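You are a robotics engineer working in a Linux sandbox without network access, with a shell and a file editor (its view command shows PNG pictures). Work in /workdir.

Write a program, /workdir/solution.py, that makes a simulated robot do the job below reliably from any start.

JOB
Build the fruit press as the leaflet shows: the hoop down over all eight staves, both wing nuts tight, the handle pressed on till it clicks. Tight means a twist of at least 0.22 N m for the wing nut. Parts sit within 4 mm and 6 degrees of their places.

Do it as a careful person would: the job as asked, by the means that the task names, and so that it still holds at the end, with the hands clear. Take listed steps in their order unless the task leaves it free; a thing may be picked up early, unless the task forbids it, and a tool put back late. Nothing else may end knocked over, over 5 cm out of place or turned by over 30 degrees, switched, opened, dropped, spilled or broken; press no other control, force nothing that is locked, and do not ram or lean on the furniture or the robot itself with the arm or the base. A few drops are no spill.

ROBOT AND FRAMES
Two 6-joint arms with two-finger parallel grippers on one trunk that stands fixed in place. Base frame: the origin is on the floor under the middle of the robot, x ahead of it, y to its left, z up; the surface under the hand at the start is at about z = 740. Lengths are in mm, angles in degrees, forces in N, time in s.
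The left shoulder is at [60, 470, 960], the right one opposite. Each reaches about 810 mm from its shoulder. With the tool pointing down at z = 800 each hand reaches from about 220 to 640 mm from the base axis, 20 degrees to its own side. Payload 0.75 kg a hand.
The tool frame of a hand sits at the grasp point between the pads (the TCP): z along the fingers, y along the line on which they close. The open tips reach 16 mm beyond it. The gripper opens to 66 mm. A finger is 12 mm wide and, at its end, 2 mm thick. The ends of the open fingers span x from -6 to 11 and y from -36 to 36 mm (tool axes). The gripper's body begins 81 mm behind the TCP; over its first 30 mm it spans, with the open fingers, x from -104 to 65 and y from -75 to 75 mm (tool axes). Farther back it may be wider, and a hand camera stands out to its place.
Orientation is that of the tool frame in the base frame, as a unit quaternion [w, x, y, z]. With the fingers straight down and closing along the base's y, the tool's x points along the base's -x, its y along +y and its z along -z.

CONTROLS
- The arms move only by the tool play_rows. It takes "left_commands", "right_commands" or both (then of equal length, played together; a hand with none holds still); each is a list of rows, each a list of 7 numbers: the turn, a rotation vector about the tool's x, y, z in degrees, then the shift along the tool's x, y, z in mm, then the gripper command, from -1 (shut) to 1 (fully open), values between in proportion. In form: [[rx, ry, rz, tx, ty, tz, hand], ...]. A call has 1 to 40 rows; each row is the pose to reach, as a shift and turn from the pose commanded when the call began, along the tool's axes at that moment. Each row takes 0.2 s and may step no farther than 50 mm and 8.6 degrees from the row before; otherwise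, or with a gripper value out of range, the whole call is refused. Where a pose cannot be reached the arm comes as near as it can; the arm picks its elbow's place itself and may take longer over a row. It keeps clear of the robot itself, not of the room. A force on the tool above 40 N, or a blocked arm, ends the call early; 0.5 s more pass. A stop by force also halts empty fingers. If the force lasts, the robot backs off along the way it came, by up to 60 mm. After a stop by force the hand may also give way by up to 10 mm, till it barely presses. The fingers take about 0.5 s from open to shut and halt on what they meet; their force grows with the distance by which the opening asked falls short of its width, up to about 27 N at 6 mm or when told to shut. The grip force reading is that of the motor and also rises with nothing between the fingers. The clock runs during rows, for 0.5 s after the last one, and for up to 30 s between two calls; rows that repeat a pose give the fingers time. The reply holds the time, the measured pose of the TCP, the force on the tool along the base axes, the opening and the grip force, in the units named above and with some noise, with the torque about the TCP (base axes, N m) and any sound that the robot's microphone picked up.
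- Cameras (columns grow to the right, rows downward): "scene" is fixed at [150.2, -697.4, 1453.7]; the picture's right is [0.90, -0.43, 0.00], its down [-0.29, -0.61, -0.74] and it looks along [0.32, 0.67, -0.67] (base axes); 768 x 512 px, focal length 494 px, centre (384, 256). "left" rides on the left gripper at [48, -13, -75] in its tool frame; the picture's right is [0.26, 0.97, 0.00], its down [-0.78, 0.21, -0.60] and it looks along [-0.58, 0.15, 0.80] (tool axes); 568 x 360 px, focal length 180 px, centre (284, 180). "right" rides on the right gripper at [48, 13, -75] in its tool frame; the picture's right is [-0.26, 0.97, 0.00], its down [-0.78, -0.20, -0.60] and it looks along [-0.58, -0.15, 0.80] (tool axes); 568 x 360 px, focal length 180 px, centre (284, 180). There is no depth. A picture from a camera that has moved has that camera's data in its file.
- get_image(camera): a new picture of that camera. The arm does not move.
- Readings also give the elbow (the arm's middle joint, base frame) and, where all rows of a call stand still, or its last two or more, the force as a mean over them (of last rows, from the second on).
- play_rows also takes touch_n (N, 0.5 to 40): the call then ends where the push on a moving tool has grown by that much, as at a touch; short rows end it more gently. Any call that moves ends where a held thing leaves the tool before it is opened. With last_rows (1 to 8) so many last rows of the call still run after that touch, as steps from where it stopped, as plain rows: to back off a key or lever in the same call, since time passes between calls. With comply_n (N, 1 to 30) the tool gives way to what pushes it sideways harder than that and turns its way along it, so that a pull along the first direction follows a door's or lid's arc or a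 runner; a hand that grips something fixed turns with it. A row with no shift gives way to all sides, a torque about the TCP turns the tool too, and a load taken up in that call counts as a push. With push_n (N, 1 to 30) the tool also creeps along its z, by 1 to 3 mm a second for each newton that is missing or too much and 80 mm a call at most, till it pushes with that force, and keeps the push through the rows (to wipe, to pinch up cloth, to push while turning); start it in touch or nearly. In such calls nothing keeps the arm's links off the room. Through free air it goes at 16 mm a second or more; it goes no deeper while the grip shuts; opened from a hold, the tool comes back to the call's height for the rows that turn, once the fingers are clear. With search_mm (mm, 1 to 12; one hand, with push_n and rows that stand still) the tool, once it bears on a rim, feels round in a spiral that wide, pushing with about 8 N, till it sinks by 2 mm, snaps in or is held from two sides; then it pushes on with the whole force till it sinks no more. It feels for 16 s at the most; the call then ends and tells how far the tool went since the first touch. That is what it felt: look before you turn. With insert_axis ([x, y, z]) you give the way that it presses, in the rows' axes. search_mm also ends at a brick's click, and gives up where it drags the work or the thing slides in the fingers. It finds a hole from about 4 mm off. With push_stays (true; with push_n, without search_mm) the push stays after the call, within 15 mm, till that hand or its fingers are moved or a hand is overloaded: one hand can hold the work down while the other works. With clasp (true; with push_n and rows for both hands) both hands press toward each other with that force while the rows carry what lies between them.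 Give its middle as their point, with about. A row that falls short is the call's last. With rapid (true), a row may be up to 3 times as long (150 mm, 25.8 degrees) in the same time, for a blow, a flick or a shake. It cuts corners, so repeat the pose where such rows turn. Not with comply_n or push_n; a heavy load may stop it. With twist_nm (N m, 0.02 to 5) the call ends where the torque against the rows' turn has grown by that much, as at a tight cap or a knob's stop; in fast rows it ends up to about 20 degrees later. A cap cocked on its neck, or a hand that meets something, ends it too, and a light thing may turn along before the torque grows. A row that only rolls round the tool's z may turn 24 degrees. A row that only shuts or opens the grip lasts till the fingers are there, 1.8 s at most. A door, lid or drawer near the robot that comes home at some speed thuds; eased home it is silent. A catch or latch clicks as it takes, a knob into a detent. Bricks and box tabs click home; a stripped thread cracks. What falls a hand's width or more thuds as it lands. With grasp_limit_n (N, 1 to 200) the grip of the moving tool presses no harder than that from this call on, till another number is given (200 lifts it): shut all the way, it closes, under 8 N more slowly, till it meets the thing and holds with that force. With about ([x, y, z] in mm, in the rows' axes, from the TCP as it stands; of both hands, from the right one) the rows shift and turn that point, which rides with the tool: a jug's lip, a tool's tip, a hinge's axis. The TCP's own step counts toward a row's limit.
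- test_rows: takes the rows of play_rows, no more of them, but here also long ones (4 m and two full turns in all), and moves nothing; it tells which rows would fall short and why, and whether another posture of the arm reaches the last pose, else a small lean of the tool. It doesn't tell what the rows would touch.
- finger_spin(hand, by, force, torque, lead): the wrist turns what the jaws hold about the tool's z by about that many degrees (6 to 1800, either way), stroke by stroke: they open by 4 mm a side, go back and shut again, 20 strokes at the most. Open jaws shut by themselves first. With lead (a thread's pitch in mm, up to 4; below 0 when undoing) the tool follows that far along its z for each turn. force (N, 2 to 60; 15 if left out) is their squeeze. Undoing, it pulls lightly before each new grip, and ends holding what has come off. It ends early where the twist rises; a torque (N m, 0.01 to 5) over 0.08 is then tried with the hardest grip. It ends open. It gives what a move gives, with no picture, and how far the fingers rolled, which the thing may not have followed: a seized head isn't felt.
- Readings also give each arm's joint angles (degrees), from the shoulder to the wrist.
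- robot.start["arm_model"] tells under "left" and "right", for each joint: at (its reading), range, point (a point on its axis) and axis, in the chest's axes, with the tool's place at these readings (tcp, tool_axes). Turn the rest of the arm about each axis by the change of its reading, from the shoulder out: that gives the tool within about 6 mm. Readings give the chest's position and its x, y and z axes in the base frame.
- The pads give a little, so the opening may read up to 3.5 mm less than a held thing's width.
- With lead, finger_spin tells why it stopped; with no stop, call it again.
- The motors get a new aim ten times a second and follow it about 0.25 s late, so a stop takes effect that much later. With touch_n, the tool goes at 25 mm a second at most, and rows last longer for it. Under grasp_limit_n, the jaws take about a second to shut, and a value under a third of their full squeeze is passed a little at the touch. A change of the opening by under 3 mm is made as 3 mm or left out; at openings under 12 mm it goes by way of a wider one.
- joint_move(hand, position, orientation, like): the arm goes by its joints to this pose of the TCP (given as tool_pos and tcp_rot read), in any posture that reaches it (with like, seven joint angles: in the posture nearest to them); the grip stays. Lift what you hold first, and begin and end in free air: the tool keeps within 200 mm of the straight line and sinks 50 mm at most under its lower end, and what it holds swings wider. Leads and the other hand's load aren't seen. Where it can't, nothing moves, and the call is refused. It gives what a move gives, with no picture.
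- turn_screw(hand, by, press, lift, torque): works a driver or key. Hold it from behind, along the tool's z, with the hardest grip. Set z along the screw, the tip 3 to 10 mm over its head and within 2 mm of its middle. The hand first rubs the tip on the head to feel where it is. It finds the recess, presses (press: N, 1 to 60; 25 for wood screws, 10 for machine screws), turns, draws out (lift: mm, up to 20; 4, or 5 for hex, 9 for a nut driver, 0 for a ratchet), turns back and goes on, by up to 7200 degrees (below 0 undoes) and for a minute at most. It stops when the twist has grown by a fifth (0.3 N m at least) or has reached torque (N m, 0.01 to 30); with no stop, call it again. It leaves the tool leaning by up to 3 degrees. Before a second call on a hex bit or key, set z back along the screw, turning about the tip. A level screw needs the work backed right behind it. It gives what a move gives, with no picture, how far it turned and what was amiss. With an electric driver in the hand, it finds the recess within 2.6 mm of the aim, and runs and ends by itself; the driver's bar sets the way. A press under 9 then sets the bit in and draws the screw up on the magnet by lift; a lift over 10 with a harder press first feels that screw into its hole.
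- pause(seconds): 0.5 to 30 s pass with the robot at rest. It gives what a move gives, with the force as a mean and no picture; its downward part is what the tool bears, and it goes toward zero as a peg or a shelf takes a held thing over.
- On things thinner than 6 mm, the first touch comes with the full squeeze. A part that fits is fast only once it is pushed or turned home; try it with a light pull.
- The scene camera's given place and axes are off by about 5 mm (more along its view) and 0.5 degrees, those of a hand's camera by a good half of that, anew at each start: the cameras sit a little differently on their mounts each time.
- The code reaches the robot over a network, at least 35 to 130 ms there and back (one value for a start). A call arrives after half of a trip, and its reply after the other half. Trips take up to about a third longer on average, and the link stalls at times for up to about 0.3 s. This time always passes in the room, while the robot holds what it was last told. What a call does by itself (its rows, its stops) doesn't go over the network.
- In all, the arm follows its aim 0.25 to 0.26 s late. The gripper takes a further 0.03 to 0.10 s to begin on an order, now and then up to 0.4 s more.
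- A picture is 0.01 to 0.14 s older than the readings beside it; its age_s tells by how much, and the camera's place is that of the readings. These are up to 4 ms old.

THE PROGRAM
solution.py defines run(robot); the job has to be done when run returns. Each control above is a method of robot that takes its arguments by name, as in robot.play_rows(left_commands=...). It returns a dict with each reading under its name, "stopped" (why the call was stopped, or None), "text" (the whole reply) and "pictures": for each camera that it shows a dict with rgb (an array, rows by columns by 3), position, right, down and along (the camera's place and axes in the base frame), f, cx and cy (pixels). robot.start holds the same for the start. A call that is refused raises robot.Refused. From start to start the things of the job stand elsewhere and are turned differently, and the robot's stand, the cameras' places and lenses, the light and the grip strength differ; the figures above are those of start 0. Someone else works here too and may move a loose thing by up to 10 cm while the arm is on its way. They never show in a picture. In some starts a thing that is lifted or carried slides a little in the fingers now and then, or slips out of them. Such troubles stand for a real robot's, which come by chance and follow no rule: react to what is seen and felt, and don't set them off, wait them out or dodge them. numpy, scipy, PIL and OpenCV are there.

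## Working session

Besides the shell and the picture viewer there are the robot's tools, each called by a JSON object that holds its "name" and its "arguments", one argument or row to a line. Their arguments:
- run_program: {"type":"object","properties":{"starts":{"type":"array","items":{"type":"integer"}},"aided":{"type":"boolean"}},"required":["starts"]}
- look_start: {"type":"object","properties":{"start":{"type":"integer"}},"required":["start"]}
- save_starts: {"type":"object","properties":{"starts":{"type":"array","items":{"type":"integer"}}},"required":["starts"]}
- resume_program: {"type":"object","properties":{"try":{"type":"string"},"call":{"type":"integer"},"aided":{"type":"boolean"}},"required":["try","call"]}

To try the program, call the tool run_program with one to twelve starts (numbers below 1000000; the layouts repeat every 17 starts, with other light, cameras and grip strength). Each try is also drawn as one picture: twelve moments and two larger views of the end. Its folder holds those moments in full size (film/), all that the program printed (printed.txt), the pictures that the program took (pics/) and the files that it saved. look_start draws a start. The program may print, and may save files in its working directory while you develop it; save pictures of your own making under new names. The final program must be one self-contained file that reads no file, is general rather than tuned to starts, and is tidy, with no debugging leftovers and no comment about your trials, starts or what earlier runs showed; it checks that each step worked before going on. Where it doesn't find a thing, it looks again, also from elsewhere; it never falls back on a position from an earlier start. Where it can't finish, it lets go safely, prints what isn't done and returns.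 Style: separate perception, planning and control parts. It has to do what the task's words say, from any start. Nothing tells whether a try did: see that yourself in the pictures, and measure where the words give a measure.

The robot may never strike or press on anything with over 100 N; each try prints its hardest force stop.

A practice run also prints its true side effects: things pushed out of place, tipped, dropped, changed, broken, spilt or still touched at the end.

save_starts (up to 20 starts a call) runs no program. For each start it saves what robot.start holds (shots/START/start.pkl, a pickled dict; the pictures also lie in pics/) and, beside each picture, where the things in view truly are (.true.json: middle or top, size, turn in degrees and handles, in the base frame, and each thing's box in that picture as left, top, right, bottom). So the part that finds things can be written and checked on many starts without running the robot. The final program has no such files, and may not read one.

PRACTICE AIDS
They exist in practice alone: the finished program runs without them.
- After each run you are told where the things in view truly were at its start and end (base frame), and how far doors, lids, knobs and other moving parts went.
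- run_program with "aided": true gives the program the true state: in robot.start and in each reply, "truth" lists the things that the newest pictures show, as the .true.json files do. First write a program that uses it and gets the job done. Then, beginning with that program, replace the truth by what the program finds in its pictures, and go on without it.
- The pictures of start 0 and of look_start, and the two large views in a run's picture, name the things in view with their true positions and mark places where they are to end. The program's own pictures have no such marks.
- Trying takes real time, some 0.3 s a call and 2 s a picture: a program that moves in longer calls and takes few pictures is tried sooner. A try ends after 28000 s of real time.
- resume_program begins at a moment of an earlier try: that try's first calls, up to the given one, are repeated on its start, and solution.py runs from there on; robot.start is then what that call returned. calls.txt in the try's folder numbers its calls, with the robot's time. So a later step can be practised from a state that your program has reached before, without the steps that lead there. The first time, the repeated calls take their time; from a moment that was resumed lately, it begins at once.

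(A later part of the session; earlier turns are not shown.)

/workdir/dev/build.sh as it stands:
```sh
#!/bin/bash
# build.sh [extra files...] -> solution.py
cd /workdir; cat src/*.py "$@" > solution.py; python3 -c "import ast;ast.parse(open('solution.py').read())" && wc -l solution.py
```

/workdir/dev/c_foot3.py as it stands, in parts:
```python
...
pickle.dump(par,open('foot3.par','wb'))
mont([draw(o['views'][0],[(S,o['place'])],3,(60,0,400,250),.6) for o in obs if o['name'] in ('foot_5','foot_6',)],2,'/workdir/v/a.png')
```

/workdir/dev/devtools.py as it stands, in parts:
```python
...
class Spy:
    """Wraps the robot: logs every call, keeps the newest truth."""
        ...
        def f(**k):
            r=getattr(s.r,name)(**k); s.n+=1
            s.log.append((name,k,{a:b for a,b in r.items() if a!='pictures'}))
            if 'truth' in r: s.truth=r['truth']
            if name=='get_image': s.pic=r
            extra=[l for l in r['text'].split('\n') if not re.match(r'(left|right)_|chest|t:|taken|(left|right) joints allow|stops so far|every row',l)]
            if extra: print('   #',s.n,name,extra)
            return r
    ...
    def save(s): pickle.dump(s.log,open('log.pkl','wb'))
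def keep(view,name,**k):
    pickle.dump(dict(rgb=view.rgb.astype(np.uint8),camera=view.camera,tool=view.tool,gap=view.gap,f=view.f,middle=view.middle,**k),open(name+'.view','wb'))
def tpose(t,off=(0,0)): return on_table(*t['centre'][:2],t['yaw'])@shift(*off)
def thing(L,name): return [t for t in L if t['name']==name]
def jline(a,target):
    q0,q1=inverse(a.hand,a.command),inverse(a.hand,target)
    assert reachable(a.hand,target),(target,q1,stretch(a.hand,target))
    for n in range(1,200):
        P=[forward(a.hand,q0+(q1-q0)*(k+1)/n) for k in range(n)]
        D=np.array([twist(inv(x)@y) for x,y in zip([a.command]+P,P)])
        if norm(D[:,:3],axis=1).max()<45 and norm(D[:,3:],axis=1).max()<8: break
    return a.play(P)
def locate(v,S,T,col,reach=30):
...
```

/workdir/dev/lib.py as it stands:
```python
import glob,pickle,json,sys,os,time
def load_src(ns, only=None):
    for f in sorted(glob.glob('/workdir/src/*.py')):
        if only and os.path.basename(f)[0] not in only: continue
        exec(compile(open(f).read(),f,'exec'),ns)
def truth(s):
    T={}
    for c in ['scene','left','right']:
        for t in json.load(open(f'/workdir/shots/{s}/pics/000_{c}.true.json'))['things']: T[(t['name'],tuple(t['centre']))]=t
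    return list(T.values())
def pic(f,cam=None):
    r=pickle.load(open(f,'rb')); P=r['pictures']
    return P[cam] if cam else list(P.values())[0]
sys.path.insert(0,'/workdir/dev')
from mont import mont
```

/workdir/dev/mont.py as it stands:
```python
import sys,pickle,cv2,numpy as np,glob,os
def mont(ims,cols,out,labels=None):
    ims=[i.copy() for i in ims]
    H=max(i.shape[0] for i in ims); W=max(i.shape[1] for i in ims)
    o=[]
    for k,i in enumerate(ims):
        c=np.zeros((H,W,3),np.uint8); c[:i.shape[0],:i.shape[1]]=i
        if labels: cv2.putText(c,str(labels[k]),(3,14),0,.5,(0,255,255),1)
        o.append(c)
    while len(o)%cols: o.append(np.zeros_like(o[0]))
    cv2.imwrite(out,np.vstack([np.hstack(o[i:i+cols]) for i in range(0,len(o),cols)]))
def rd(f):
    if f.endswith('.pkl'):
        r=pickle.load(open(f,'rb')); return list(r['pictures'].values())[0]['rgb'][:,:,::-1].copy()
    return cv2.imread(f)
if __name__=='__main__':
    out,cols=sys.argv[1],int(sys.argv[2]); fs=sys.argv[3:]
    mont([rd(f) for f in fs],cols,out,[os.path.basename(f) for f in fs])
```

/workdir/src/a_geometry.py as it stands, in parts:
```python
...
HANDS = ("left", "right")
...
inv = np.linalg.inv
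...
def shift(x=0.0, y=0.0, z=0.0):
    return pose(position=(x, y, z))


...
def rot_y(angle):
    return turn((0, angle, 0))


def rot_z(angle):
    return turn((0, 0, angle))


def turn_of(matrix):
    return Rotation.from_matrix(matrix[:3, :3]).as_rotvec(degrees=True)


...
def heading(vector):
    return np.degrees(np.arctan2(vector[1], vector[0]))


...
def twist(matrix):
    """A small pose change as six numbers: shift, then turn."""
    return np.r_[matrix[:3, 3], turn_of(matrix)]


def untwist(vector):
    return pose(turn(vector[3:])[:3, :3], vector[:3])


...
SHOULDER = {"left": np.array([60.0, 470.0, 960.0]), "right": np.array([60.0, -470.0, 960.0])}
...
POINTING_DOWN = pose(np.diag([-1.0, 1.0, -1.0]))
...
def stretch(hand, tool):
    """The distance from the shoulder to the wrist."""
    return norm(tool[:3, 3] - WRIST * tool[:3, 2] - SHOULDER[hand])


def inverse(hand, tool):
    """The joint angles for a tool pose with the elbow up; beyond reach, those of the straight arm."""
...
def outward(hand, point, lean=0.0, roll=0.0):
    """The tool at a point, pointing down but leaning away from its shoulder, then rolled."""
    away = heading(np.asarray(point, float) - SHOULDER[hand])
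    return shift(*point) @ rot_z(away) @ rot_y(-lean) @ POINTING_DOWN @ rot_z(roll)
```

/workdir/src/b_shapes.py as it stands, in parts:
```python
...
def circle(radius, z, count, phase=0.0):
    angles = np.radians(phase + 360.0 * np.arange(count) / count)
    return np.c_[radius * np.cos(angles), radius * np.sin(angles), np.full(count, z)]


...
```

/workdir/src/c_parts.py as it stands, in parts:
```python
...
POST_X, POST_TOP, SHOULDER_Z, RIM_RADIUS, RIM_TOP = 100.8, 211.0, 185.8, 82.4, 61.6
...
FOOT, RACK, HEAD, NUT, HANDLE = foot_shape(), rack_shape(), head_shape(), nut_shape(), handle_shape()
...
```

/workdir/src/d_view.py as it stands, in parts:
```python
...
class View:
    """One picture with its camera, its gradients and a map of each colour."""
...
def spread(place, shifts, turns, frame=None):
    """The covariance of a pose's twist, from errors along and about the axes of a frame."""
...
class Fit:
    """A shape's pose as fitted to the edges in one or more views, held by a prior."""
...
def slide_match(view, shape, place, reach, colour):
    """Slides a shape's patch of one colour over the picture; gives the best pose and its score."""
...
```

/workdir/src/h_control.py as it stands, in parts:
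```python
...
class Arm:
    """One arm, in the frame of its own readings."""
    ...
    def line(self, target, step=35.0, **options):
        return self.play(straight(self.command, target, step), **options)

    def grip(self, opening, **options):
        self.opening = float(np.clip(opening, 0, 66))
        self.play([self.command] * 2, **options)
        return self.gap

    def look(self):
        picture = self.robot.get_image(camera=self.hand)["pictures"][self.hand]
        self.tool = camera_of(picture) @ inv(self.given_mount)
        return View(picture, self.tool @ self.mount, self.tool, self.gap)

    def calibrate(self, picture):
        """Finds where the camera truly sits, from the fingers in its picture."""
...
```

View /workdir/start0/pics/000_scene.png

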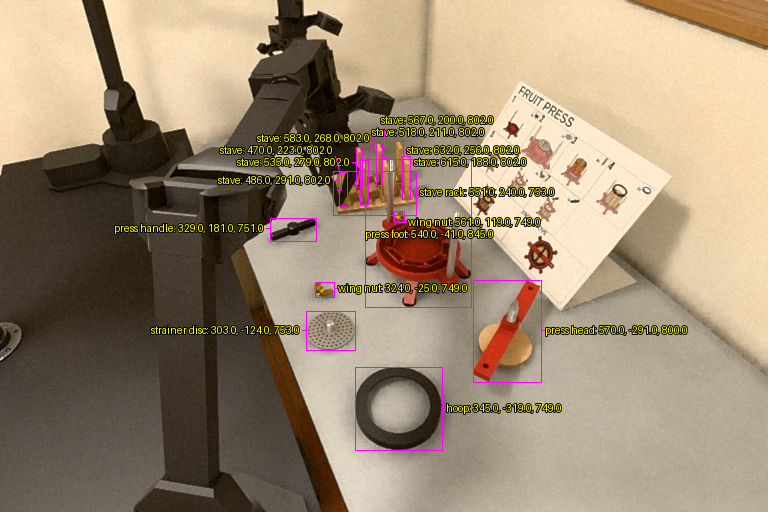

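```bash
cd /workdir; ls v runs/003_start0 runs/004_start1 | head -150; cat shots/0/pics/000_scene.true.json | python3 -c "
import json,sys
d=json.load(sys.stdin)
for t in d['things']: print(t)
print({k:v for k,v in d.items() if k!='things'})"; cat runs/006_start12/printed.txt | tail -20
```

```text
runs/003_start0:
calls.txt
disc_0.pkl
film
film.png
foot_a.pkl
foot_b.pkl
foot_c.pkl
foot_d.pkl
handle_0.pkl
handle_1.pkl
handle_2.pkl
head_0.pkl
head_1.pkl
head_2.pkl
head_3.pkl
hoop_0.pkl
hoop_1.pkl
log.pkl
nut_0.pkl
nut_1.pkl
nut_2.pkl
nut_3.pkl
nut_4.pkl
nut_5.pkl
nut_6.pkl
pics
printed.txt
rack_0.pkl
rack_1.pkl
rack_2.pkl
rack_3.pkl
scene0.pkl
scene1.pkl
solution.py

runs/004_start1:
calls.txt
film
film.png
fing_-0.2.pkl
fing_-0.6.pkl
fing_-1.pkl
fing_0.2.pkl
fing_0.6.pkl
fing_1.pkl
foot_0.pkl
foot_1.pkl
foot_2.pkl
foot_3.pkl
foot_4.pkl
foot_5.pkl
foot_6.pkl
head_0.pkl
head_1.pkl
head_2.pkl
head_3.pkl
leaf_0.pkl
log.pkl
pics
post_0.pkl
post_1.pkl
printed.txt
scene.pkl
solution.py

v:
a.png
b.png
leaf.png
m0.png
m1.png
m2.png
{'name': 'press foot', 'centre': [540.0, -41.0, 845.0], 'size': [228.0, 197.0, 211.0], 'yaw': 98.0, 'tilt': 0, 'foot_top_z': [740.0, 951.0], 'box': [365, 159, 471, 307]}
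{'name': 'strainer disc', 'centre': [303.0, -124.0, 753.0], 'size': [89.0, 89.0, 26.0], 'yaw': -71.0, 'tilt': 0, 'foot_top_z': [740.0, 766.0], 'box': [306, 311, 355, 350]}
{'name': 'stave', 'centre': [486.0, 291.0, 802.0], 'size': [34.0, 10.0, 100.0], 'yaw': -103.0, 'tilt': 0, 'foot_top_z': [752.0, 852.0], 'box': [337, 174, 341, 190]}
{'name': 'stave', 'centre': [535.0, 279.0, 802.0], 'size': [34.0, 10.0, 100.0], 'yaw': -103.0, 'tilt': 0, 'foot_top_z': [752.0, 852.0], 'box': [356, 147, 362, 187]}
{'name': 'stave', 'centre': [583.0, 268.0, 802.0], 'size': [34.0, 10.0, 100.0], 'yaw': -103.0, 'tilt': 0, 'foot_top_z': [752.0, 852.0], 'box': [376, 143, 382, 185]}
{'name': 'stave', 'centre': [632.0, 256.0, 802.0], 'size': [34.0, 10.0, 100.0], 'yaw': -103.0, 'tilt': 0, 'foot_top_z': [752.0, 852.0], 'box': [395, 141, 403, 183]}
{'name': 'stave', 'centre': [470.0, 223.0, 802.0], 'size': [34.0, 10.0, 100.0], 'yaw': -103.0, 'tilt': 0, 'foot_top_z': [752.0, 852.0], 'box': [339, 172, 347, 206]}
{'name': 'stave', 'centre': [518.0, 211.0, 802.0], 'size': [34.0, 10.0, 100.0], 'yaw': -103.0, 'tilt': 0, 'foot_top_z': [752.0, 852.0], 'box': [360, 160, 368, 204]}
{'name': 'stave', 'centre': [567.0, 200.0, 802.0], 'size': [34.0, 10.0, 100.0], 'yaw': -103.0, 'tilt': 0, 'foot_top_z': [752.0, 852.0], 'box': [381, 158, 389, 201]}
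{'name': 'stave', 'centre': [615.0, 188.0, 802.0], 'size': [34.0, 10.0, 100.0], 'yaw': -103.0, 'tilt': 0, 'foot_top_z': [752.0, 852.0], 'box': [402, 156, 410, 199]}
{'name': 'hoop', 'centre': [345.0, -319.0, 749.0], 'size': [139.0, 139.0, 18.0], 'yaw': 178.0, 'tilt': 0, 'foot_top_z': [740.0, 758.0], 'box': [355, 367, 442, 450]}
{'name': 'press head', 'centre': [570.0, -291.0, 800.0], 'size': [232.0, 92.0, 121.0], 'yaw': 32.0, 'tilt': 0, 'foot_top_z': [740.0, 861.0], 'box': [473, 280, 541, 382]}
{'name': 'wing nut', 'centre': [324.0, -25.0, 749.0], 'size': [42.0, 18.0, 22.0], 'yaw': 119.0, 'tilt': 90, 'foot_top_z': [740.0, 758.0], 'box': [315, 282, 334, 297]}
{'name': 'wing nut', 'centre': [561.0, 119.0, 749.0], 'size': [42.0, 18.0, 22.0], 'yaw': -157.0, 'tilt': 90, 'foot_top_z': [740.0, 758.0], 'box': [394, 211, 404, 222]}
{'name': 'press handle', 'centre': [329.0, 181.0, 751.0], 'size': [26.0, 110.0, 23.0], 'yaw': 97.0, 'tilt': 0, 'foot_top_z': [740.0, 763.0], 'box': [270, 218, 316, 241]}
{'name': 'stave rack', 'centre': [551.0, 240.0, 753.0], 'size': [130.0, 190.0, 26.0], 'yaw': -103.0, 'tilt': 0, 'foot_top_z': [740.0, 766.0], 'box': [333, 171, 416, 215]}
{'time_s': 0.0}
left 0.6069011527723526 [ 48.7 -12.1 -72.8]
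right 0.6195745048602547 [ 51.4  15.3 -77.3]
[ 46.   64.6  32.1 -12.8  91.2 -58.4] 595.8549802816343
Traceback (most recent call last):
  File "solution.py", line 692, in run
    T=F@G@shift(z=-back); jline(a,T) if back==80 else a.line(a.command@inv(a.tool)@T)
                          ~~~~~^^^^^
  File "solution.py", line 649, in jline
    assert reachable(a.hand,target),(target,q1,stretch(a.hand,target))
           ~~~~~~~~~^^^^^^^^^^^^^^^
AssertionError: (array([[  0.2,  -1. ,   0.1, 481. ],
       [ -0.9,  -0.3,  -0.2, -72.3],
       [  0.3,   0. ,  -1. , 884.6],
       [  0. ,   0. ,   0. ,   1. ]]), array([ 47.7,  67.8,  11.2, -13.3, 108.7, -60.8]), np.float64(616.7211666515343))
```

```bash
cd /workdir; cat > dev/plan_view.py <<'E'
from lib import *
import numpy as np, cv2
def px(x,y): return (int((560-y)*0.42), int((800-x)*0.42))
def rect(im,c,s,yaw,col):
    a=np.radians(yaw); R=np.array([[np.cos(a),-np.sin(a)],[np.sin(a),np.cos(a)]])
    P=[px(*(np.array(c[:2])+R@(np.array(k)*s[:2]/2))) for k in [(-1,-1),(1,-1),(1,1),(-1,1)]]
    cv2.polylines(im,[np.array(P)],True,col,1,cv2.LINE_AA)
ims=[]
for s in range(17):
    im=np.full((300,470,3),255,np.uint8)
    for y in (470,-470): cv2.circle(im,px(60,y),int(580*.42),(200,200,200),1)
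    T=truth(s)
    for t in T:
        c=np.array(t['centre']); sz=np.array(t['size']); n=t['name']
        if n=='press foot':
            a=np.radians(t['yaw']); c=c+13.5*np.array([-np.sin(a),np.cos(a),0])
            cv2.circle(im,px(*c[:2]),int(85*.42),(0,0,255),1); rect(im,c,np.array([228,26]),t['yaw'],(0,0,255))
            for k in (45,135): rect(im,c,np.array([224,26]),t['yaw']+k,(150,150,255))
            cv2.line(im,px(*c[:2]),px(*(c[:2]-112*np.array([-np.sin(a),np.cos(a)]))),(0,0,255),2)
            print(s,'foot',c[:2].round(),t['yaw'],end=' | ')
        elif n in('hoop','strainer disc'): cv2.circle(im,px(*c[:2]),int(sz[0]/2*.42),(0,0,0) if n=='hoop' else (160,120,0),2)
        elif n=='press head': cv2.circle(im,px(*c[:2]),int(46*.42),(0,120,200),1); rect(im,c,np.array([232,28]),t['yaw'],(0,120,200))
        else: rect(im,c,sz,t['yaw'],{'stave':(0,150,0),'stave rack':(0,150,0),'wing nut':(255,0,255)}.get(n,(0,0,0)))
    print([ (t['name'][:5],t['centre'][:2],t['yaw']) for t in T if t['name'] in('stave rack',)], len(T))
    cv2.line(im,px(350,500),px(350,-500),(230,230,230),1);cv2.line(im,px(150,0),px(780,0),(230,230,230),1)
    cv2.putText(im,str(s),(5,20),0,.7,(0,0,0),2); ims.append(im)
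ims+= [np.full_like(im,255)]*3
cv2.imwrite('/workdir/v/a.png',np.vstack([np.hstack(ims[i:i+4]) for i in range(0,20,4)]))
E
cd dev && python3 plan_view.py
```

```text
0 foot [527. -43.] 98.0 | [('stave', [551.0, 240.0], -103.0)] 16
1 foot [454.  -5.] -79.0 | [('stave', [473.0, 240.0], -95.0)] 16
2 foot [454. -38.] -90.0 | [('stave', [439.0, 166.0], -92.0)] 16
3 foot [469.  -7.] -86.0 | [('stave', [392.0, 197.0], -92.0)] 16
4 foot [508.  -9.] -92.0 | [('stave', [529.0, 260.0], -92.0)] 16
5 foot [ 630. -114.] -81.0 | [('stave', [514.0, 134.0], -98.0)] 16
6 foot [519. -57.] 101.0 | [('stave', [453.0, 164.0], -92.0)] 16
7 foot [507. -57.] -85.0 | [('stave', [559.0, 207.0], -89.0)] 16
8 foot [443. -85.] -170.0 | [('stave', [515.0, 144.0], -102.0)] 16
9 foot [508. -52.] -94.0 | [('stave', [525.0, 160.0], -90.0)] 16
10 foot [499. -38.] -87.0 | [('stave', [529.0, 209.0], -67.0)] 16
11 foot [536.  -9.] 37.0 | [('stave', [481.0, 213.0], -88.0)] 16
12 foot [568. -78.] 102.0 | [('stave', [528.0, 148.0], -93.0)] 16
13 foot [578. -31.] -90.0 | [('stave', [506.0, 186.0], -98.0)] 16
14 foot [508. -60.] 69.0 | [('stave', [451.0, 212.0], -89.0)] 16
15 foot [ 598. -108.] -113.0 | [('stave', [439.0, 172.0], -84.0)] 16
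16 foot [523. -18.] -84.0 | [('stave', [555.0, 247.0], -96.0)] 16
```

View /workdir/v/a.png

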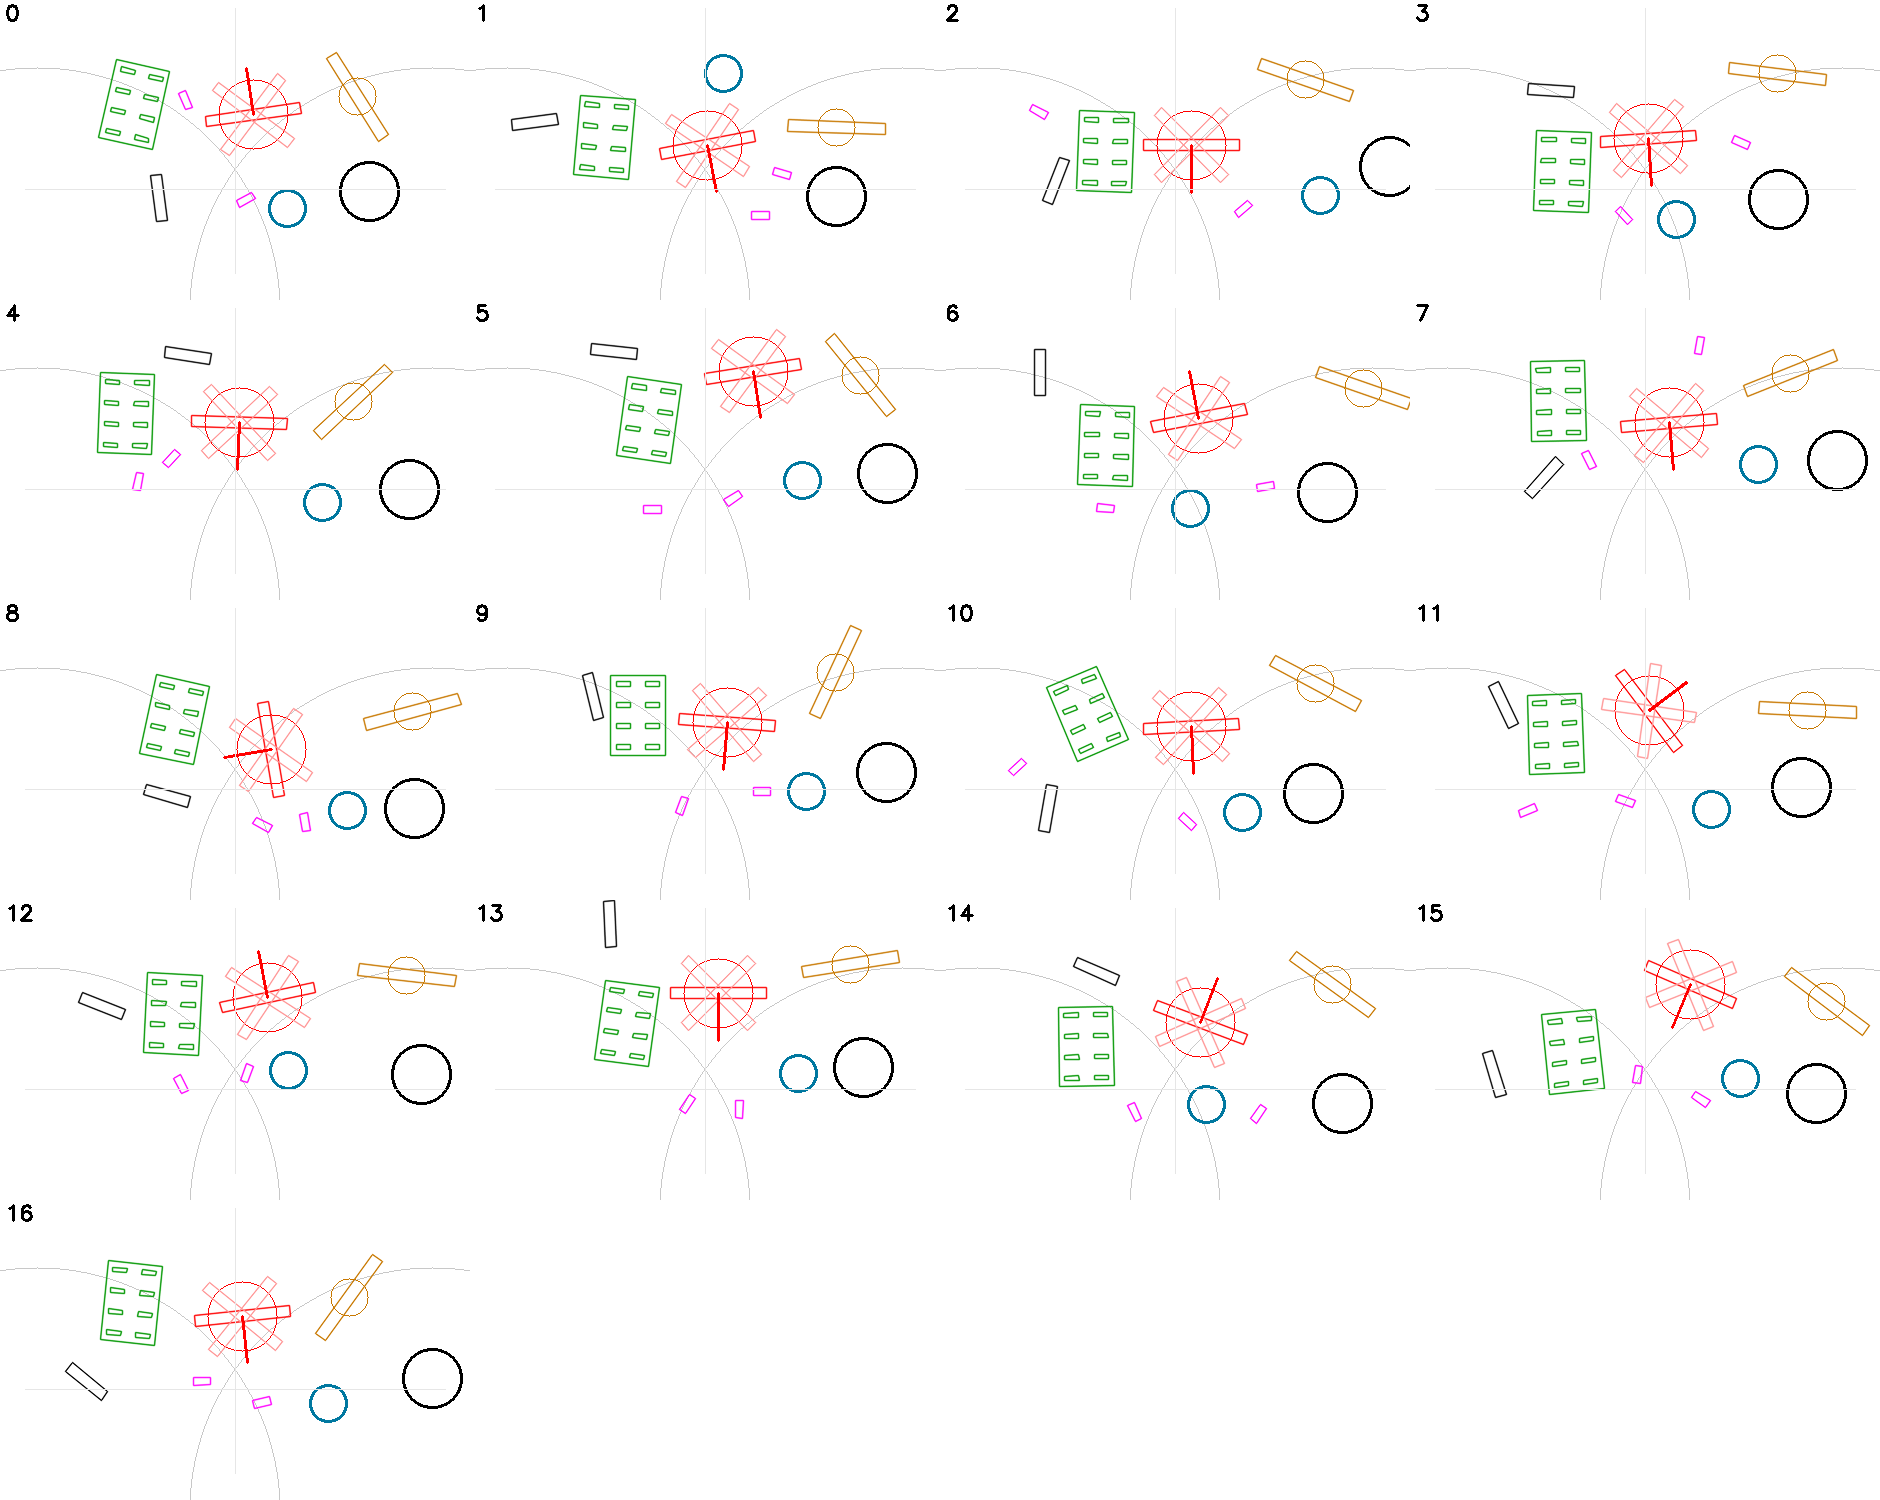

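```bash
cd /workdir; cat > dev/e5.py <<'E'
def run(robot):
    robot=Spy(robot); A={h:Arm(robot,h) for h in HANDS}
    for h in HANDS: print(h,A[h].calibrate(robot.start['pictures'][h]),A[h].mount[:3,3])
    F0=tpose(thing(robot.truth,'press foot')[0],(0,13.5)); c=F0[:3,3]
    jline(A['left'],outward('left',[250,400,1080]))
    a=A['right']; h='right'
    ang=205; u=np.array([np.cos(np.radians(ang)),np.sin(np.radians(ang)),0])
    p=c+u*RIM_RADIUS+(0,0,RIM_TOP-9); away=heading(p-SHOULDER[h])
    G=inv(F0)@shift(*p)@rot_z(away)@rot_y(-12)@rot_z(ang-90-away)@POINTING_DOWN@shift(-3,0,-16)
    print(inverse(h,F0@G),stretch(h,F0@G))
    a.grip(20)
    jline(a,outward(h,[330,-100,1030])); F=F0
    for back in (60,30,15):
        T=shift(*(u*0))@shift(z=back)@F@G; jline(a,T) if back==60 else a.line(a.command@inv(a.tool)@T)
        v=a.look(); f=locate(v,FOOT,F,'red'); F=f.place; print(back,f.support,twist(inv(F@G)@a.tool)); keep(v,f'drag{back}')
    a.line(a.command@inv(a.tool)@F@G,10); print('at',twist(inv(F@G)@a.tool),a.force)
    print('gap',a.grip(0)); keep(a.look(),'drag0')
    u=np.array([-1,0,0.])
    for i in range(14):
        ok=a.line(shift(*(u*12))@a.command,6); robot.get_image(camera='scene'); t=thing(robot.truth,'press foot')[0]; print(ok,a.tool[:3,3],a.command[:3,3]-a.tool[:3,3],a.force,a.gap,t['centre'],t['yaw'],t['tilt'])
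    keep(a.look(),'drag1')
    a.line(a.tool); a.grip(20); a.line(shift(z=80)@a.command); robot.get_image(camera='scene')
    robot.save()
E
dev/build.sh dev/devtools.py dev/e5.py
```

```text
686 solution.py
```

{"name": "run_program", "arguments": {
  "starts": [13,11],
  "aided": true
}}

```text
start 13: the program ran to its end; ended at 33 s after 45 calls; force stops 0; side effects: none; picture: runs/007_start13/film.png
truly, at the start (base frame, mm): press foot middle [565.0, -31.0, 845.0], turned -90.0 degrees; strainer disc middle [388.0, -223.0, 753.0], turned -101.0 degrees; stave middle [436.0, 231.0, 802.0], turned -98.0 degrees; stave middle [486.0, 224.0, 802.0], turned -98.0 degrees; stave middle [536.0, 217.0, 802.0], turned -98.0 degrees; stave middle [585.0, 210.0, 802.0], turned -98.0 degrees; stave middle [427.0, 162.0, 802.0], turned -98.0 degrees; stave middle [476.0, 155.0, 802.0], turned -98.0 degrees; stave middle [526.0, 148.0, 802.0], turned -98.0 degrees; stave middle [575.0, 141.0, 802.0], turned -98.0 degrees; hoop middle [402.0, -378.0, 749.0], turned 178.0 degrees; press head middle [647.0, -346.0, 800.0], turned -81.0 degrees; wing nut middle [302.0, -81.0, 749.0], turned -2.0 degrees; wing nut middle [315.0, 42.0, 749.0], turned 147.0 degrees; press handle middle [743.0, 227.0, 751.0], turned -88.0 degrees; stave rack middle [506.0, 186.0, 753.0], turned -98.0 degrees
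truly, at the end (base frame, mm): press foot middle [457.0, -71.0, 845.0], turned -93.0 degrees; strainer disc middle [388.0, -223.0, 753.0], turned -101.0 degrees; stave middle [436.0, 231.0, 802.0], turned -98.0 degrees; stave middle [486.0, 224.0, 802.0], turned -98.0 degrees; stave middle [536.0, 217.0, 802.0], turned -98.0 degrees; stave middle [585.0, 210.0, 802.0], turned -98.0 degrees; stave middle [427.0, 162.0, 802.0], turned -98.0 degrees; stave middle [476.0, 155.0, 802.0], turned -98.0 degrees; stave middle [526.0, 148.0, 802.0], turned -98.0 degrees; stave middle [575.0, 141.0, 802.0], turned -98.0 degrees; hoop middle [402.0, -378.0, 749.0], turned 178.0 degrees; press head middle [647.0, -346.0, 800.0], turned -81.0 degrees; wing nut middle [302.0, -81.0, 749.0], turned -2.0 degrees; wing nut middle [315.0, 42.0, 749.0], turned 147.0 degrees; press handle middle [743.0, 227.0, 751.0], turned -88.0 degrees; stave rack middle [506.0, 186.0, 753.0], turned -98.0 degrees
left 0.6257479044041674 [ 45.7 -11.8 -73.2]
right 0.6351160965426947 [ 46.2   9.9 -74.3]
[ 42.6  51.6  57.1  -0.1  59.4 -72.4] 558.0199180874616
60 0.744203150435162 [ -7.8  -7.9 -59.3   0.1   2.8  -5. ]
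30 0.7482705578267913 [ -9.   -9.7 -33.6   0.9   0.1  -1.5]
15 0.7415429832768686 [ -4.3  -2.3 -13.3   0.1  -0.6   0.2]
at [-0.4  2.5 -0.2 -0.4  0.   0.2] [-0.5 -0.5  2.3]
gap 7.6
True [501.4 -66.6 808.5] [-11.4  -5.4  -4.9] [17.  14.2  0.3] 7.8 [565.0, -32.0, 845.0] -90.0 0
True [496.8 -70.1 808.1] [-18.8  -1.9  -4.5] [22.5 17.2  0.2] 8.0 [561.0, -35.0, 845.0] -89.0 0
True [490.  -75.  807.6] [-24.   3.  -4.] [25.5 16.4 -0.4] 8.0 [554.0, -40.0, 845.0] -89.0 0
True [481.7 -79.2 807.3] [-27.7   7.2  -3.7] [22.6 12.3  0.5] 8.0 [546.0, -45.0, 845.0] -90.0 0
True [473.3 -83.2 807.2] [-31.3  11.2  -3.6] [25.6 14.5  0.4] 7.8 [538.0, -49.0, 845.0] -90.0 0
True [464.8 -86.7 807.2] [-34.8  14.7  -3.6] [25.4 12.6 -0.4] 7.8 [530.0, -53.0, 845.0] -90.0 0
True [457.3 -89.  807.3] [-39.3  17.   -3.7] [24.8 11.2 -1.1] 8.0 [523.0, -56.0, 845.0] -90.0 0
True [448.8 -91.7 807.4] [-42.8  19.7  -3.8] [23.9  9.9 -0.1] 8.0 [514.0, -59.0, 845.0] -91.0 0
True [439.1 -94.2 807.7] [-45.1  22.2  -4.1] [25.2  8.3  0.1] 8.0 [505.0, -62.0, 845.0] -91.0 0
True [431.4 -95.8 807.7] [-49.4  23.8  -4.1] [23.6  7.9 -0.2] 8.2 [497.0, -64.0, 845.0] -91.0 0
True [422.8 -97.3 807.4] [-52.8  25.3  -3.8] [24.1  6.6  1.3] 8.2 [488.0, -66.0, 845.0] -92.0 0
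True [412.2 -98.8 807.9] [-54.2  26.8  -4.3] [24.5  4.1  0. ] 8.2 [477.0, -69.0, 846.0] -92.0 0
True [401.9 -99.7 807.7] [-55.9  27.7  -4.1] [26.5  5.5  0.9] 8.2 [467.0, -70.0, 846.0] -93.0 0
True [391.4 -99.9 807.8] [-57.4  27.9  -4.2] [23.3  3.5 -0.5] 8.0 [458.0, -71.0, 846.0] -93.0 0

start 11: the program ran to its end; ended at 33 s after 45 calls; force stops 3, the hardest at 47 N; side effects: none; picture: runs/007_start11/film.png
truly, at the start (base frame, mm): press foot middle [544.0, -20.0, 845.0], turned 37.0 degrees; strainer disc middle [302.0, -157.0, 753.0], turned -63.0 degrees; stave middle [404.0, 245.0, 802.0], turned -88.0 degrees; stave middle [454.0, 247.0, 802.0], turned -88.0 degrees; stave middle [504.0, 249.0, 802.0], turned -88.0 degrees; stave middle [554.0, 252.0, 802.0], turned -88.0 degrees; stave middle [407.0, 175.0, 802.0], turned -88.0 degrees; stave middle [457.0, 177.0, 802.0], turned -88.0 degrees; stave middle [507.0, 180.0, 802.0], turned -88.0 degrees; stave middle [557.0, 182.0, 802.0], turned -88.0 degrees; hoop middle [354.0, -373.0, 749.0], turned -129.0 degrees; press head middle [538.0, -387.0, 800.0], turned 87.0 degrees; wing nut middle [321.0, 47.0, 749.0], turned -112.0 degrees; wing nut middle [298.0, 280.0, 749.0], turned -67.0 degrees; press handle middle [550.0, 337.0, 751.0], turned 116.0 degrees; stave rack middle [481.0, 213.0, 753.0], turned -88.0 degrees
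truly, at the end (base frame, mm): press foot middle [544.0, -20.0, 845.0], turned 37.0 degrees; strainer disc middle [302.0, -157.0, 753.0], turned -63.0 degrees; stave middle [404.0, 245.0, 802.0], turned -88.0 degrees; stave middle [454.0, 247.0, 802.0], turned -88.0 degrees; stave middle [504.0, 249.0, 802.0], turned -88.0 degrees; stave middle [554.0, 252.0, 802.0], turned -88.0 degrees; stave middle [407.0, 175.0, 802.0], turned -88.0 degrees; stave middle [457.0, 177.0, 802.0], turned -88.0 degrees; stave middle [507.0, 180.0, 802.0], turned -88.0 degrees; stave middle [557.0, 182.0, 802.0], turned -88.0 degrees; hoop middle [354.0, -373.0, 749.0], turned -129.0 degrees; press head middle [538.0, -387.0, 800.0], turned 87.0 degrees; wing nut middle [321.0, 47.0, 749.0], turned -112.0 degrees; wing nut middle [298.0, 280.0, 749.0], turned -67.0 degrees; press handle middle [550.0, 337.0, 751.0], turned 116.0 degrees; stave rack middle [481.0, 213.0, 753.0], turned -88.0 degrees
left 0.6297475961364615 [ 44.2 -12.1 -74.2]
right 0.6701994341276212 [ 49.6  13.6 -73.4]
[ 47.   48.1  63.8  -0.1  56.1 -68. ] 543.1516834015968
60 0.7004525028183255 [-10.   -6.4 -74.8  -2.1  -6.7   1.3]
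   # 6 play_rows ['stopped in row 2 (right hand): the force on the tool passed its limit at 47 N (the readings are from after the stop); the commanded pose is now the measured one']
30 0.7077423743501415 [ -5.5 -13.9 -73.3   0.8  -3.4   0.4]
   # 8 play_rows ['stopped in row 2 (right hand): the force on the tool passed its limit at 46 N (the readings are from after the stop); the commanded pose is now the measured one']
15 0.714974647437334 [ -7.5 -16.7 -72.7   2.1  -2.6   1.1]
   # 10 play_rows ['stopped in row 8 (right hand): the force on the tool passed its limit at 45 N (the readings are from after the stop); the commanded pose is now the measured one']
at [-21.1 -20.6 -56.1   4.5  -3.4  -0.1] [-0.5  2.   4.2]
gap 0.0
True [451.3 -19.8 860.4] [-3.6  1.7  3.9] [6.2 6.8 0.6] 0.0 [544.0, -20.0, 845.0] 37.0 0
True [439.4 -21.8 855.4] [-3.7  3.7  8.9] [ 7.   7.7 -1.5] 0.0 [544.0, -20.0, 845.0] 37.0 0
True [426.6 -21.5 856.9] [-2.9  3.4  7.4] [ 5.6  7.1 -2.1] 0.0 [544.0, -20.0, 845.0] 37.0 0
True [414.3 -24.  857.2] [-2.6  5.9  7.1] [ 5.7  7.1 -1.1] 0.0 [544.0, -20.0, 845.0] 37.0 0
True [403.8 -22.6 858.2] [-4.1  4.5  6.1] [ 5.2  7.1 -1.9] 0.0 [544.0, -20.0, 845.0] 37.0 0
True [391.2 -22.7 857.9] [-3.5  4.6  6.4] [ 4.6  6.8 -1.8] 0.0 [544.0, -20.0, 845.0] 37.0 0
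True [380.2 -22.3 858. ] [-4.5  4.2  6.3] [ 3.2  6.2 -1.6] 0.0 [544.0, -20.0, 845.0] 37.0 0
True [368.2 -22.4 859.4] [-4.5  4.3  4.9] [ 3.7  6.3 -1.9] 0.0 [544.0, -20.0, 845.0] 37.0 0
True [355.1 -21.8 858.2] [-3.4  3.7  6.1] [ 4.3  6.3 -1.5] 0.0 [544.0, -20.0, 845.0] 37.0 0
True [343.3 -22.6 858.3] [-3.6  4.5  6. ] [ 4.   5.7 -2. ] 0.0 [544.0, -20.0, 845.0] 37.0 0
True [330.6 -22.1 859.1] [-2.9  4.   5.2] [ 4.1  6.1 -1.4] 0.0 [544.0, -20.0, 845.0] 37.0 0
True [318.9 -22.9 858.4] [-3.2  4.8  5.9] [ 3.7  6.1 -0.9] 0.0 [544.0, -20.0, 845.0] 37.0 0
True [307.6 -21.8 858.9] [-3.9  3.7  5.4] [ 2.8  6.7 -1.2] 0.0 [544.0, -20.0, 845.0] 37.0 0
True [296.1 -20.3 860. ] [-4.4  2.2  4.3] [ 3.5  6.9 -1.3] 0.0 [544.0, -20.0, 845.0] 37.0 0
```

```bash
cd /workdir
cat > dev/a_err.py <<'E'
from calib import *
def loadview(f):
    d=pickle.load(open(f,'rb'))
    v=View(dict(rgb=d['rgb'],f=d['f'],cx=d['middle'][0]+.5,cy=d['middle'][1]+.5),d['camera'],d['tool'],d['gap']); v.d=d
    return v
def locate(v,S,T,col,reach=30):
    cov=spread(T,6,3,v.tool)+spread(T,(2,2,0),(0,0,1))
    st=slide_match(v,S,T,reach,col)[0] if col else T
    rng=np.random.default_rng(0); best=None
    for i in range(6):
        F=Fit([v],S,T,cov,start=st@untwist(rng.normal(size=6)*[2,2,2,1.5,1.5,1.5]*(i>0)),blurs=(7,4,2.5,1.5,.8))
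        if best is None or F.support>best.support: best=F
        if best.support>.68: break
    return best
if __name__=='__main__':
  out={}
  for s in (12,13):
    for h in HANDS:
        R=[]
        for k in range(22):
            v=loadview(f'/workdir/runs/006_start{s}/e_{h}_{k}.view'); F0=v.d['foot']
            f=locate(v,FOOT,F0,'red')
            true=F0@inv(f.place)@v.tool
            q=np.delete(v.d['joints'],2)
            R.append((q,v.tool,true,f.support,f.covariance,F0))
        out[s,h]=R
  pickle.dump(out,open('/workdir/dev/err.pkl','wb'))
  for key,R in out.items():
    print(key)
    for q,tool,true,sup,c,F0 in R[::2]: print(q.round(0),round(sup,2),(true[:3,3]-tool[:3,3]).round(1),turn_of(true@inv(tool)).round(1))
E
cd dev; time python3 a_err.py; cat e3.py
```

```text
(12, 'left')
[  46.   19.   76.   -0.   52. -138.] 0.58 [-0.3  1.4  1.7] [ 0.7 -1.2 -1.6]
[ 45.  28.  52.  -0. 109. -96.] 0.6 [-0.2  0.7  1. ] [-0.3 -0.2 -2.1]
[ 44.  18.  66.  -0.  80. -93.] 0.57 [-1.4  2.6  3.2] [ 0.3 -0.9 -1.8]
[30.  5. 84.  0. 87. 16.] 0.56 [-3.7  0.6 -1.2] [ 0.1 -0.4 -2.3]
[36. 12. 74.  0. 75. -1.] 0.59 [-3.2  2.7  2.1] [ 0.9 -0.8 -2.3]
[  47.   19.   66.   -0.   80. -108.] 0.58 [0.2 0.6 1.4] [ 0.2 -0.9 -2. ]
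[ 57.  37.  38.  -0.  89. 140.] 0.57 [-2.7 -2.5 -1.6] [ 0.3 -1.2 -2.4]
[ 41.  -8. 112.  -0.  43.  29.] 0.56 [-4.3  1.8  4.8] [ 1.5 -0.7 -1.8]
[ 58.  34.  62.  -0.  83. 100.] 0.62 [-1.  -0.4  0.1] [ 0.   0.  -2.5]
[ 58.  51.  31.  -0. 101. -48.] 0.61 [0.7 0.4 0.4] [ 0.3 -0.2 -2.3]
[ 60.  38.  61.  -0.  75. 108.] 0.62 [-1.  -0.4  0.4] [ 0.2 -0.1 -2.5]
(12, 'right')
[ 38. -31. 121.   0.  63.  50.] 0.68 [-2.8 -2.7  2.7] [-0.  -0.3 -1.3]
[  38.  -15.  116.    0.   62. -101.] 0.69 [ 1.6 -6.1  2.3] [-0.  -0.4 -1.1]
[ 59.  -2.  96.   0.  56. 139.] 0.68 [ 1.5 -0.7  2.9] [ 0.2  0.2 -1.1]
[  34.   40.   36.    0.  111. -112.] 0.68 [ 1.1 -3.6  1.4] [-0.7 -1.  -1.8]
[37. 31. 47.  0. 95. 92.] 0.71 [-0.1 -0.5  1.3] [-0.2 -0.7 -1.7]
[ 49.  26.  59.   0.  93. -58.] 0.69 [-0.4 -3.6  3.2] [-0.4 -0.7 -1.5]
[ 40.   5.  89.   0.  83. -76.] 0.66 [ 1.6 -5.3  2.7] [-0.4 -0.6 -1.3]
[ 39.  29.  54.   0.  83. -49.] 0.69 [-0.8 -3.   1.6] [-0.1 -0.4 -1.6]
[ 57.  35.  69.  -0.  67. -15.] 0.7 [-2.4 -0.8  1.9] [-0.4 -0.5 -1.5]
[ 56.  45.  46.   0.  97. 131.] 0.7 [0.2 1.4 3.2] [-0.4 -0.8 -1.8]
[ 58.  27.  76.  -0.  70. 147.] 0.72 [ 1.1 -0.1  2.7] [ 0.1 -0.6 -1.3]
(13, 'left')
[38. 12. 85.  0. 60. 58.] 0.62 [ 0.8  4.  -3.2] [ 2.1  0.  -0.2]
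[ 55.  28.  56.  -0.  73. -34.] 0.65 [ 2.4  4.9 -2.3] [ 2.  -1.1 -0. ]
[ 43. -32. 122.  -0.  61.   8.] 0.6 [7.3 6.5 0.1] [ 2.5  0.1 -0.5]
[ 47.  -8. 114.  -0.  39.  76.] 0.64 [ 0.2  5.  -2.4] [ 2.  -0.6 -1.1]
[ 47.  -6.  98.  -0.  65. -87.] 0.63 [ 4.4  7.  -2. ] [ 1.9 -0.7 -0.1]
[ 50.  35.  42.  -0. 111.  83.] 0.66 [1.9 3.7 0.8] [ 2.4 -0.9  0.3]
[ 57.  11.  90.  -0.  58. -46.] 0.65 [ 3.9  7.  -0.7] [ 2.1 -0.9 -0.6]
[48.  9. 78.  0. 95. 65.] 0.66 [3.  6.2 0. ] [ 2.4 -1.  -0. ]
[ 55.  28.  74.  -0.  70. 120.] 0.7 [ 2.2  5.2 -0.4] [ 2.  -0.8 -0.9]
[ 57.  38.  58.  -0.  81. 105.] 0.68 [ 1.8  5.8 -0.9] [ 2.  -0.9 -0.4]
[ 58.  40.  54.  -0.  81. 111.] 0.67 [ 0.9  5.2 -0.2] [ 2.  -1.  -0.3]
(13, 'right')
[ 47.   8.  90.   0.  65. 111.] 0.7 [-0.4 -0.   1.5] [-2.8 -2.5  4.8]
[ 50.   8.  88.   0.  66. 130.] 0.7 [-0.1  1.6  1.2] [-2.8 -2.9  4.6]
[  34.    0.   95.    0.   61. -116.] 0.66 [-2.7  0.5  1.2] [-4.1 -2.5  4. ]
[ 36.  -2. 101.   0.  52. -74.] 0.64 [-2.5  1.5 -0.8] [-4.1 -2.8  4. ]
[42. -3. 96.  0. 59. 44.] 0.67 [-1.1  0.4  0.8] [-3.9 -2.6  3.9]
[  39.    6.   98.    0.   45. -114.] 0.64 [-3.7  0.8 -0.2] [-4.  -3.2  4.3]
[  40.   21.   65.    0.   77. -117.] 0.66 [-1.7 -1.2  0.2] [-3.3 -2.7  3.8]
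[ 34.  27.  60.   0.  83. -31.] 0.66 [-3.4  0.   0.3] [-3.4 -2.   4. ]
[ 56.  43.  51.  -0.  85. -35.] 0.7 [-1.8  1.8  0.6] [-2.5 -2.3  4.2]
[ 58.  37.  57.  -0.  87. 123.] 0.71 [0.  2.9 1. ] [-1.7 -2.3  4.4]
[ 57.  34.  68.  -0.  69. 125.] 0.72 [-0.9  2.7  0.8] [-2.2 -2.7  4.8]
def run(robot):
    d = Dev(robot); rng=np.random.default_rng(0); out=[]
    go(d,'left', down([250,400,1000])); go(d,'right', down([250,-400,1000]))
    for h in ('right','left'):
        s = -1 if h=='right' else 1
        for base in (down([330,s*60,980]), down([300,s*420,900]), radial(h,[560,s*200,960],20,70)):
            go(d,h,base)
            q0 = ik(h,base)
            for i in range(26):
                amp = [3,1,.4,1.5][i%4]
                if i%2==0: q = q0+rng.normal(size=6)*amp*[1,.5,1,1,1,1]
                else: q = q+rng.normal(size=6)*amp*.5
                q[2]=max(q[2],24)
                T = fk(h,q)
                r = d.call('play_rows', **{h+'_commands': d.rows(h,T,15,3,0 if i%3 else 2)})
                d.cmd[h]=T
                out.append((h,q.copy(),d.pose(h),r[h+'_joint angles'],r[h+'_contact_force'],r[h+'_wrist_torque'],r['t'],0))
                if i%7==3:
                    r = d.call('pause', seconds=2)
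                    out.append((h,q.copy(),d.pose(h),r[h+'_joint angles'],r[h+'_contact_force'],r[h+'_wrist_torque'],r['t'],1))
        go(d,h, down([250,s*400,1000]))
    pickle.dump(out,open('servo.pkl','wb'))
    d.save()
real	0m39.763s
user	1m18.502s
sys	0m0.193s
```

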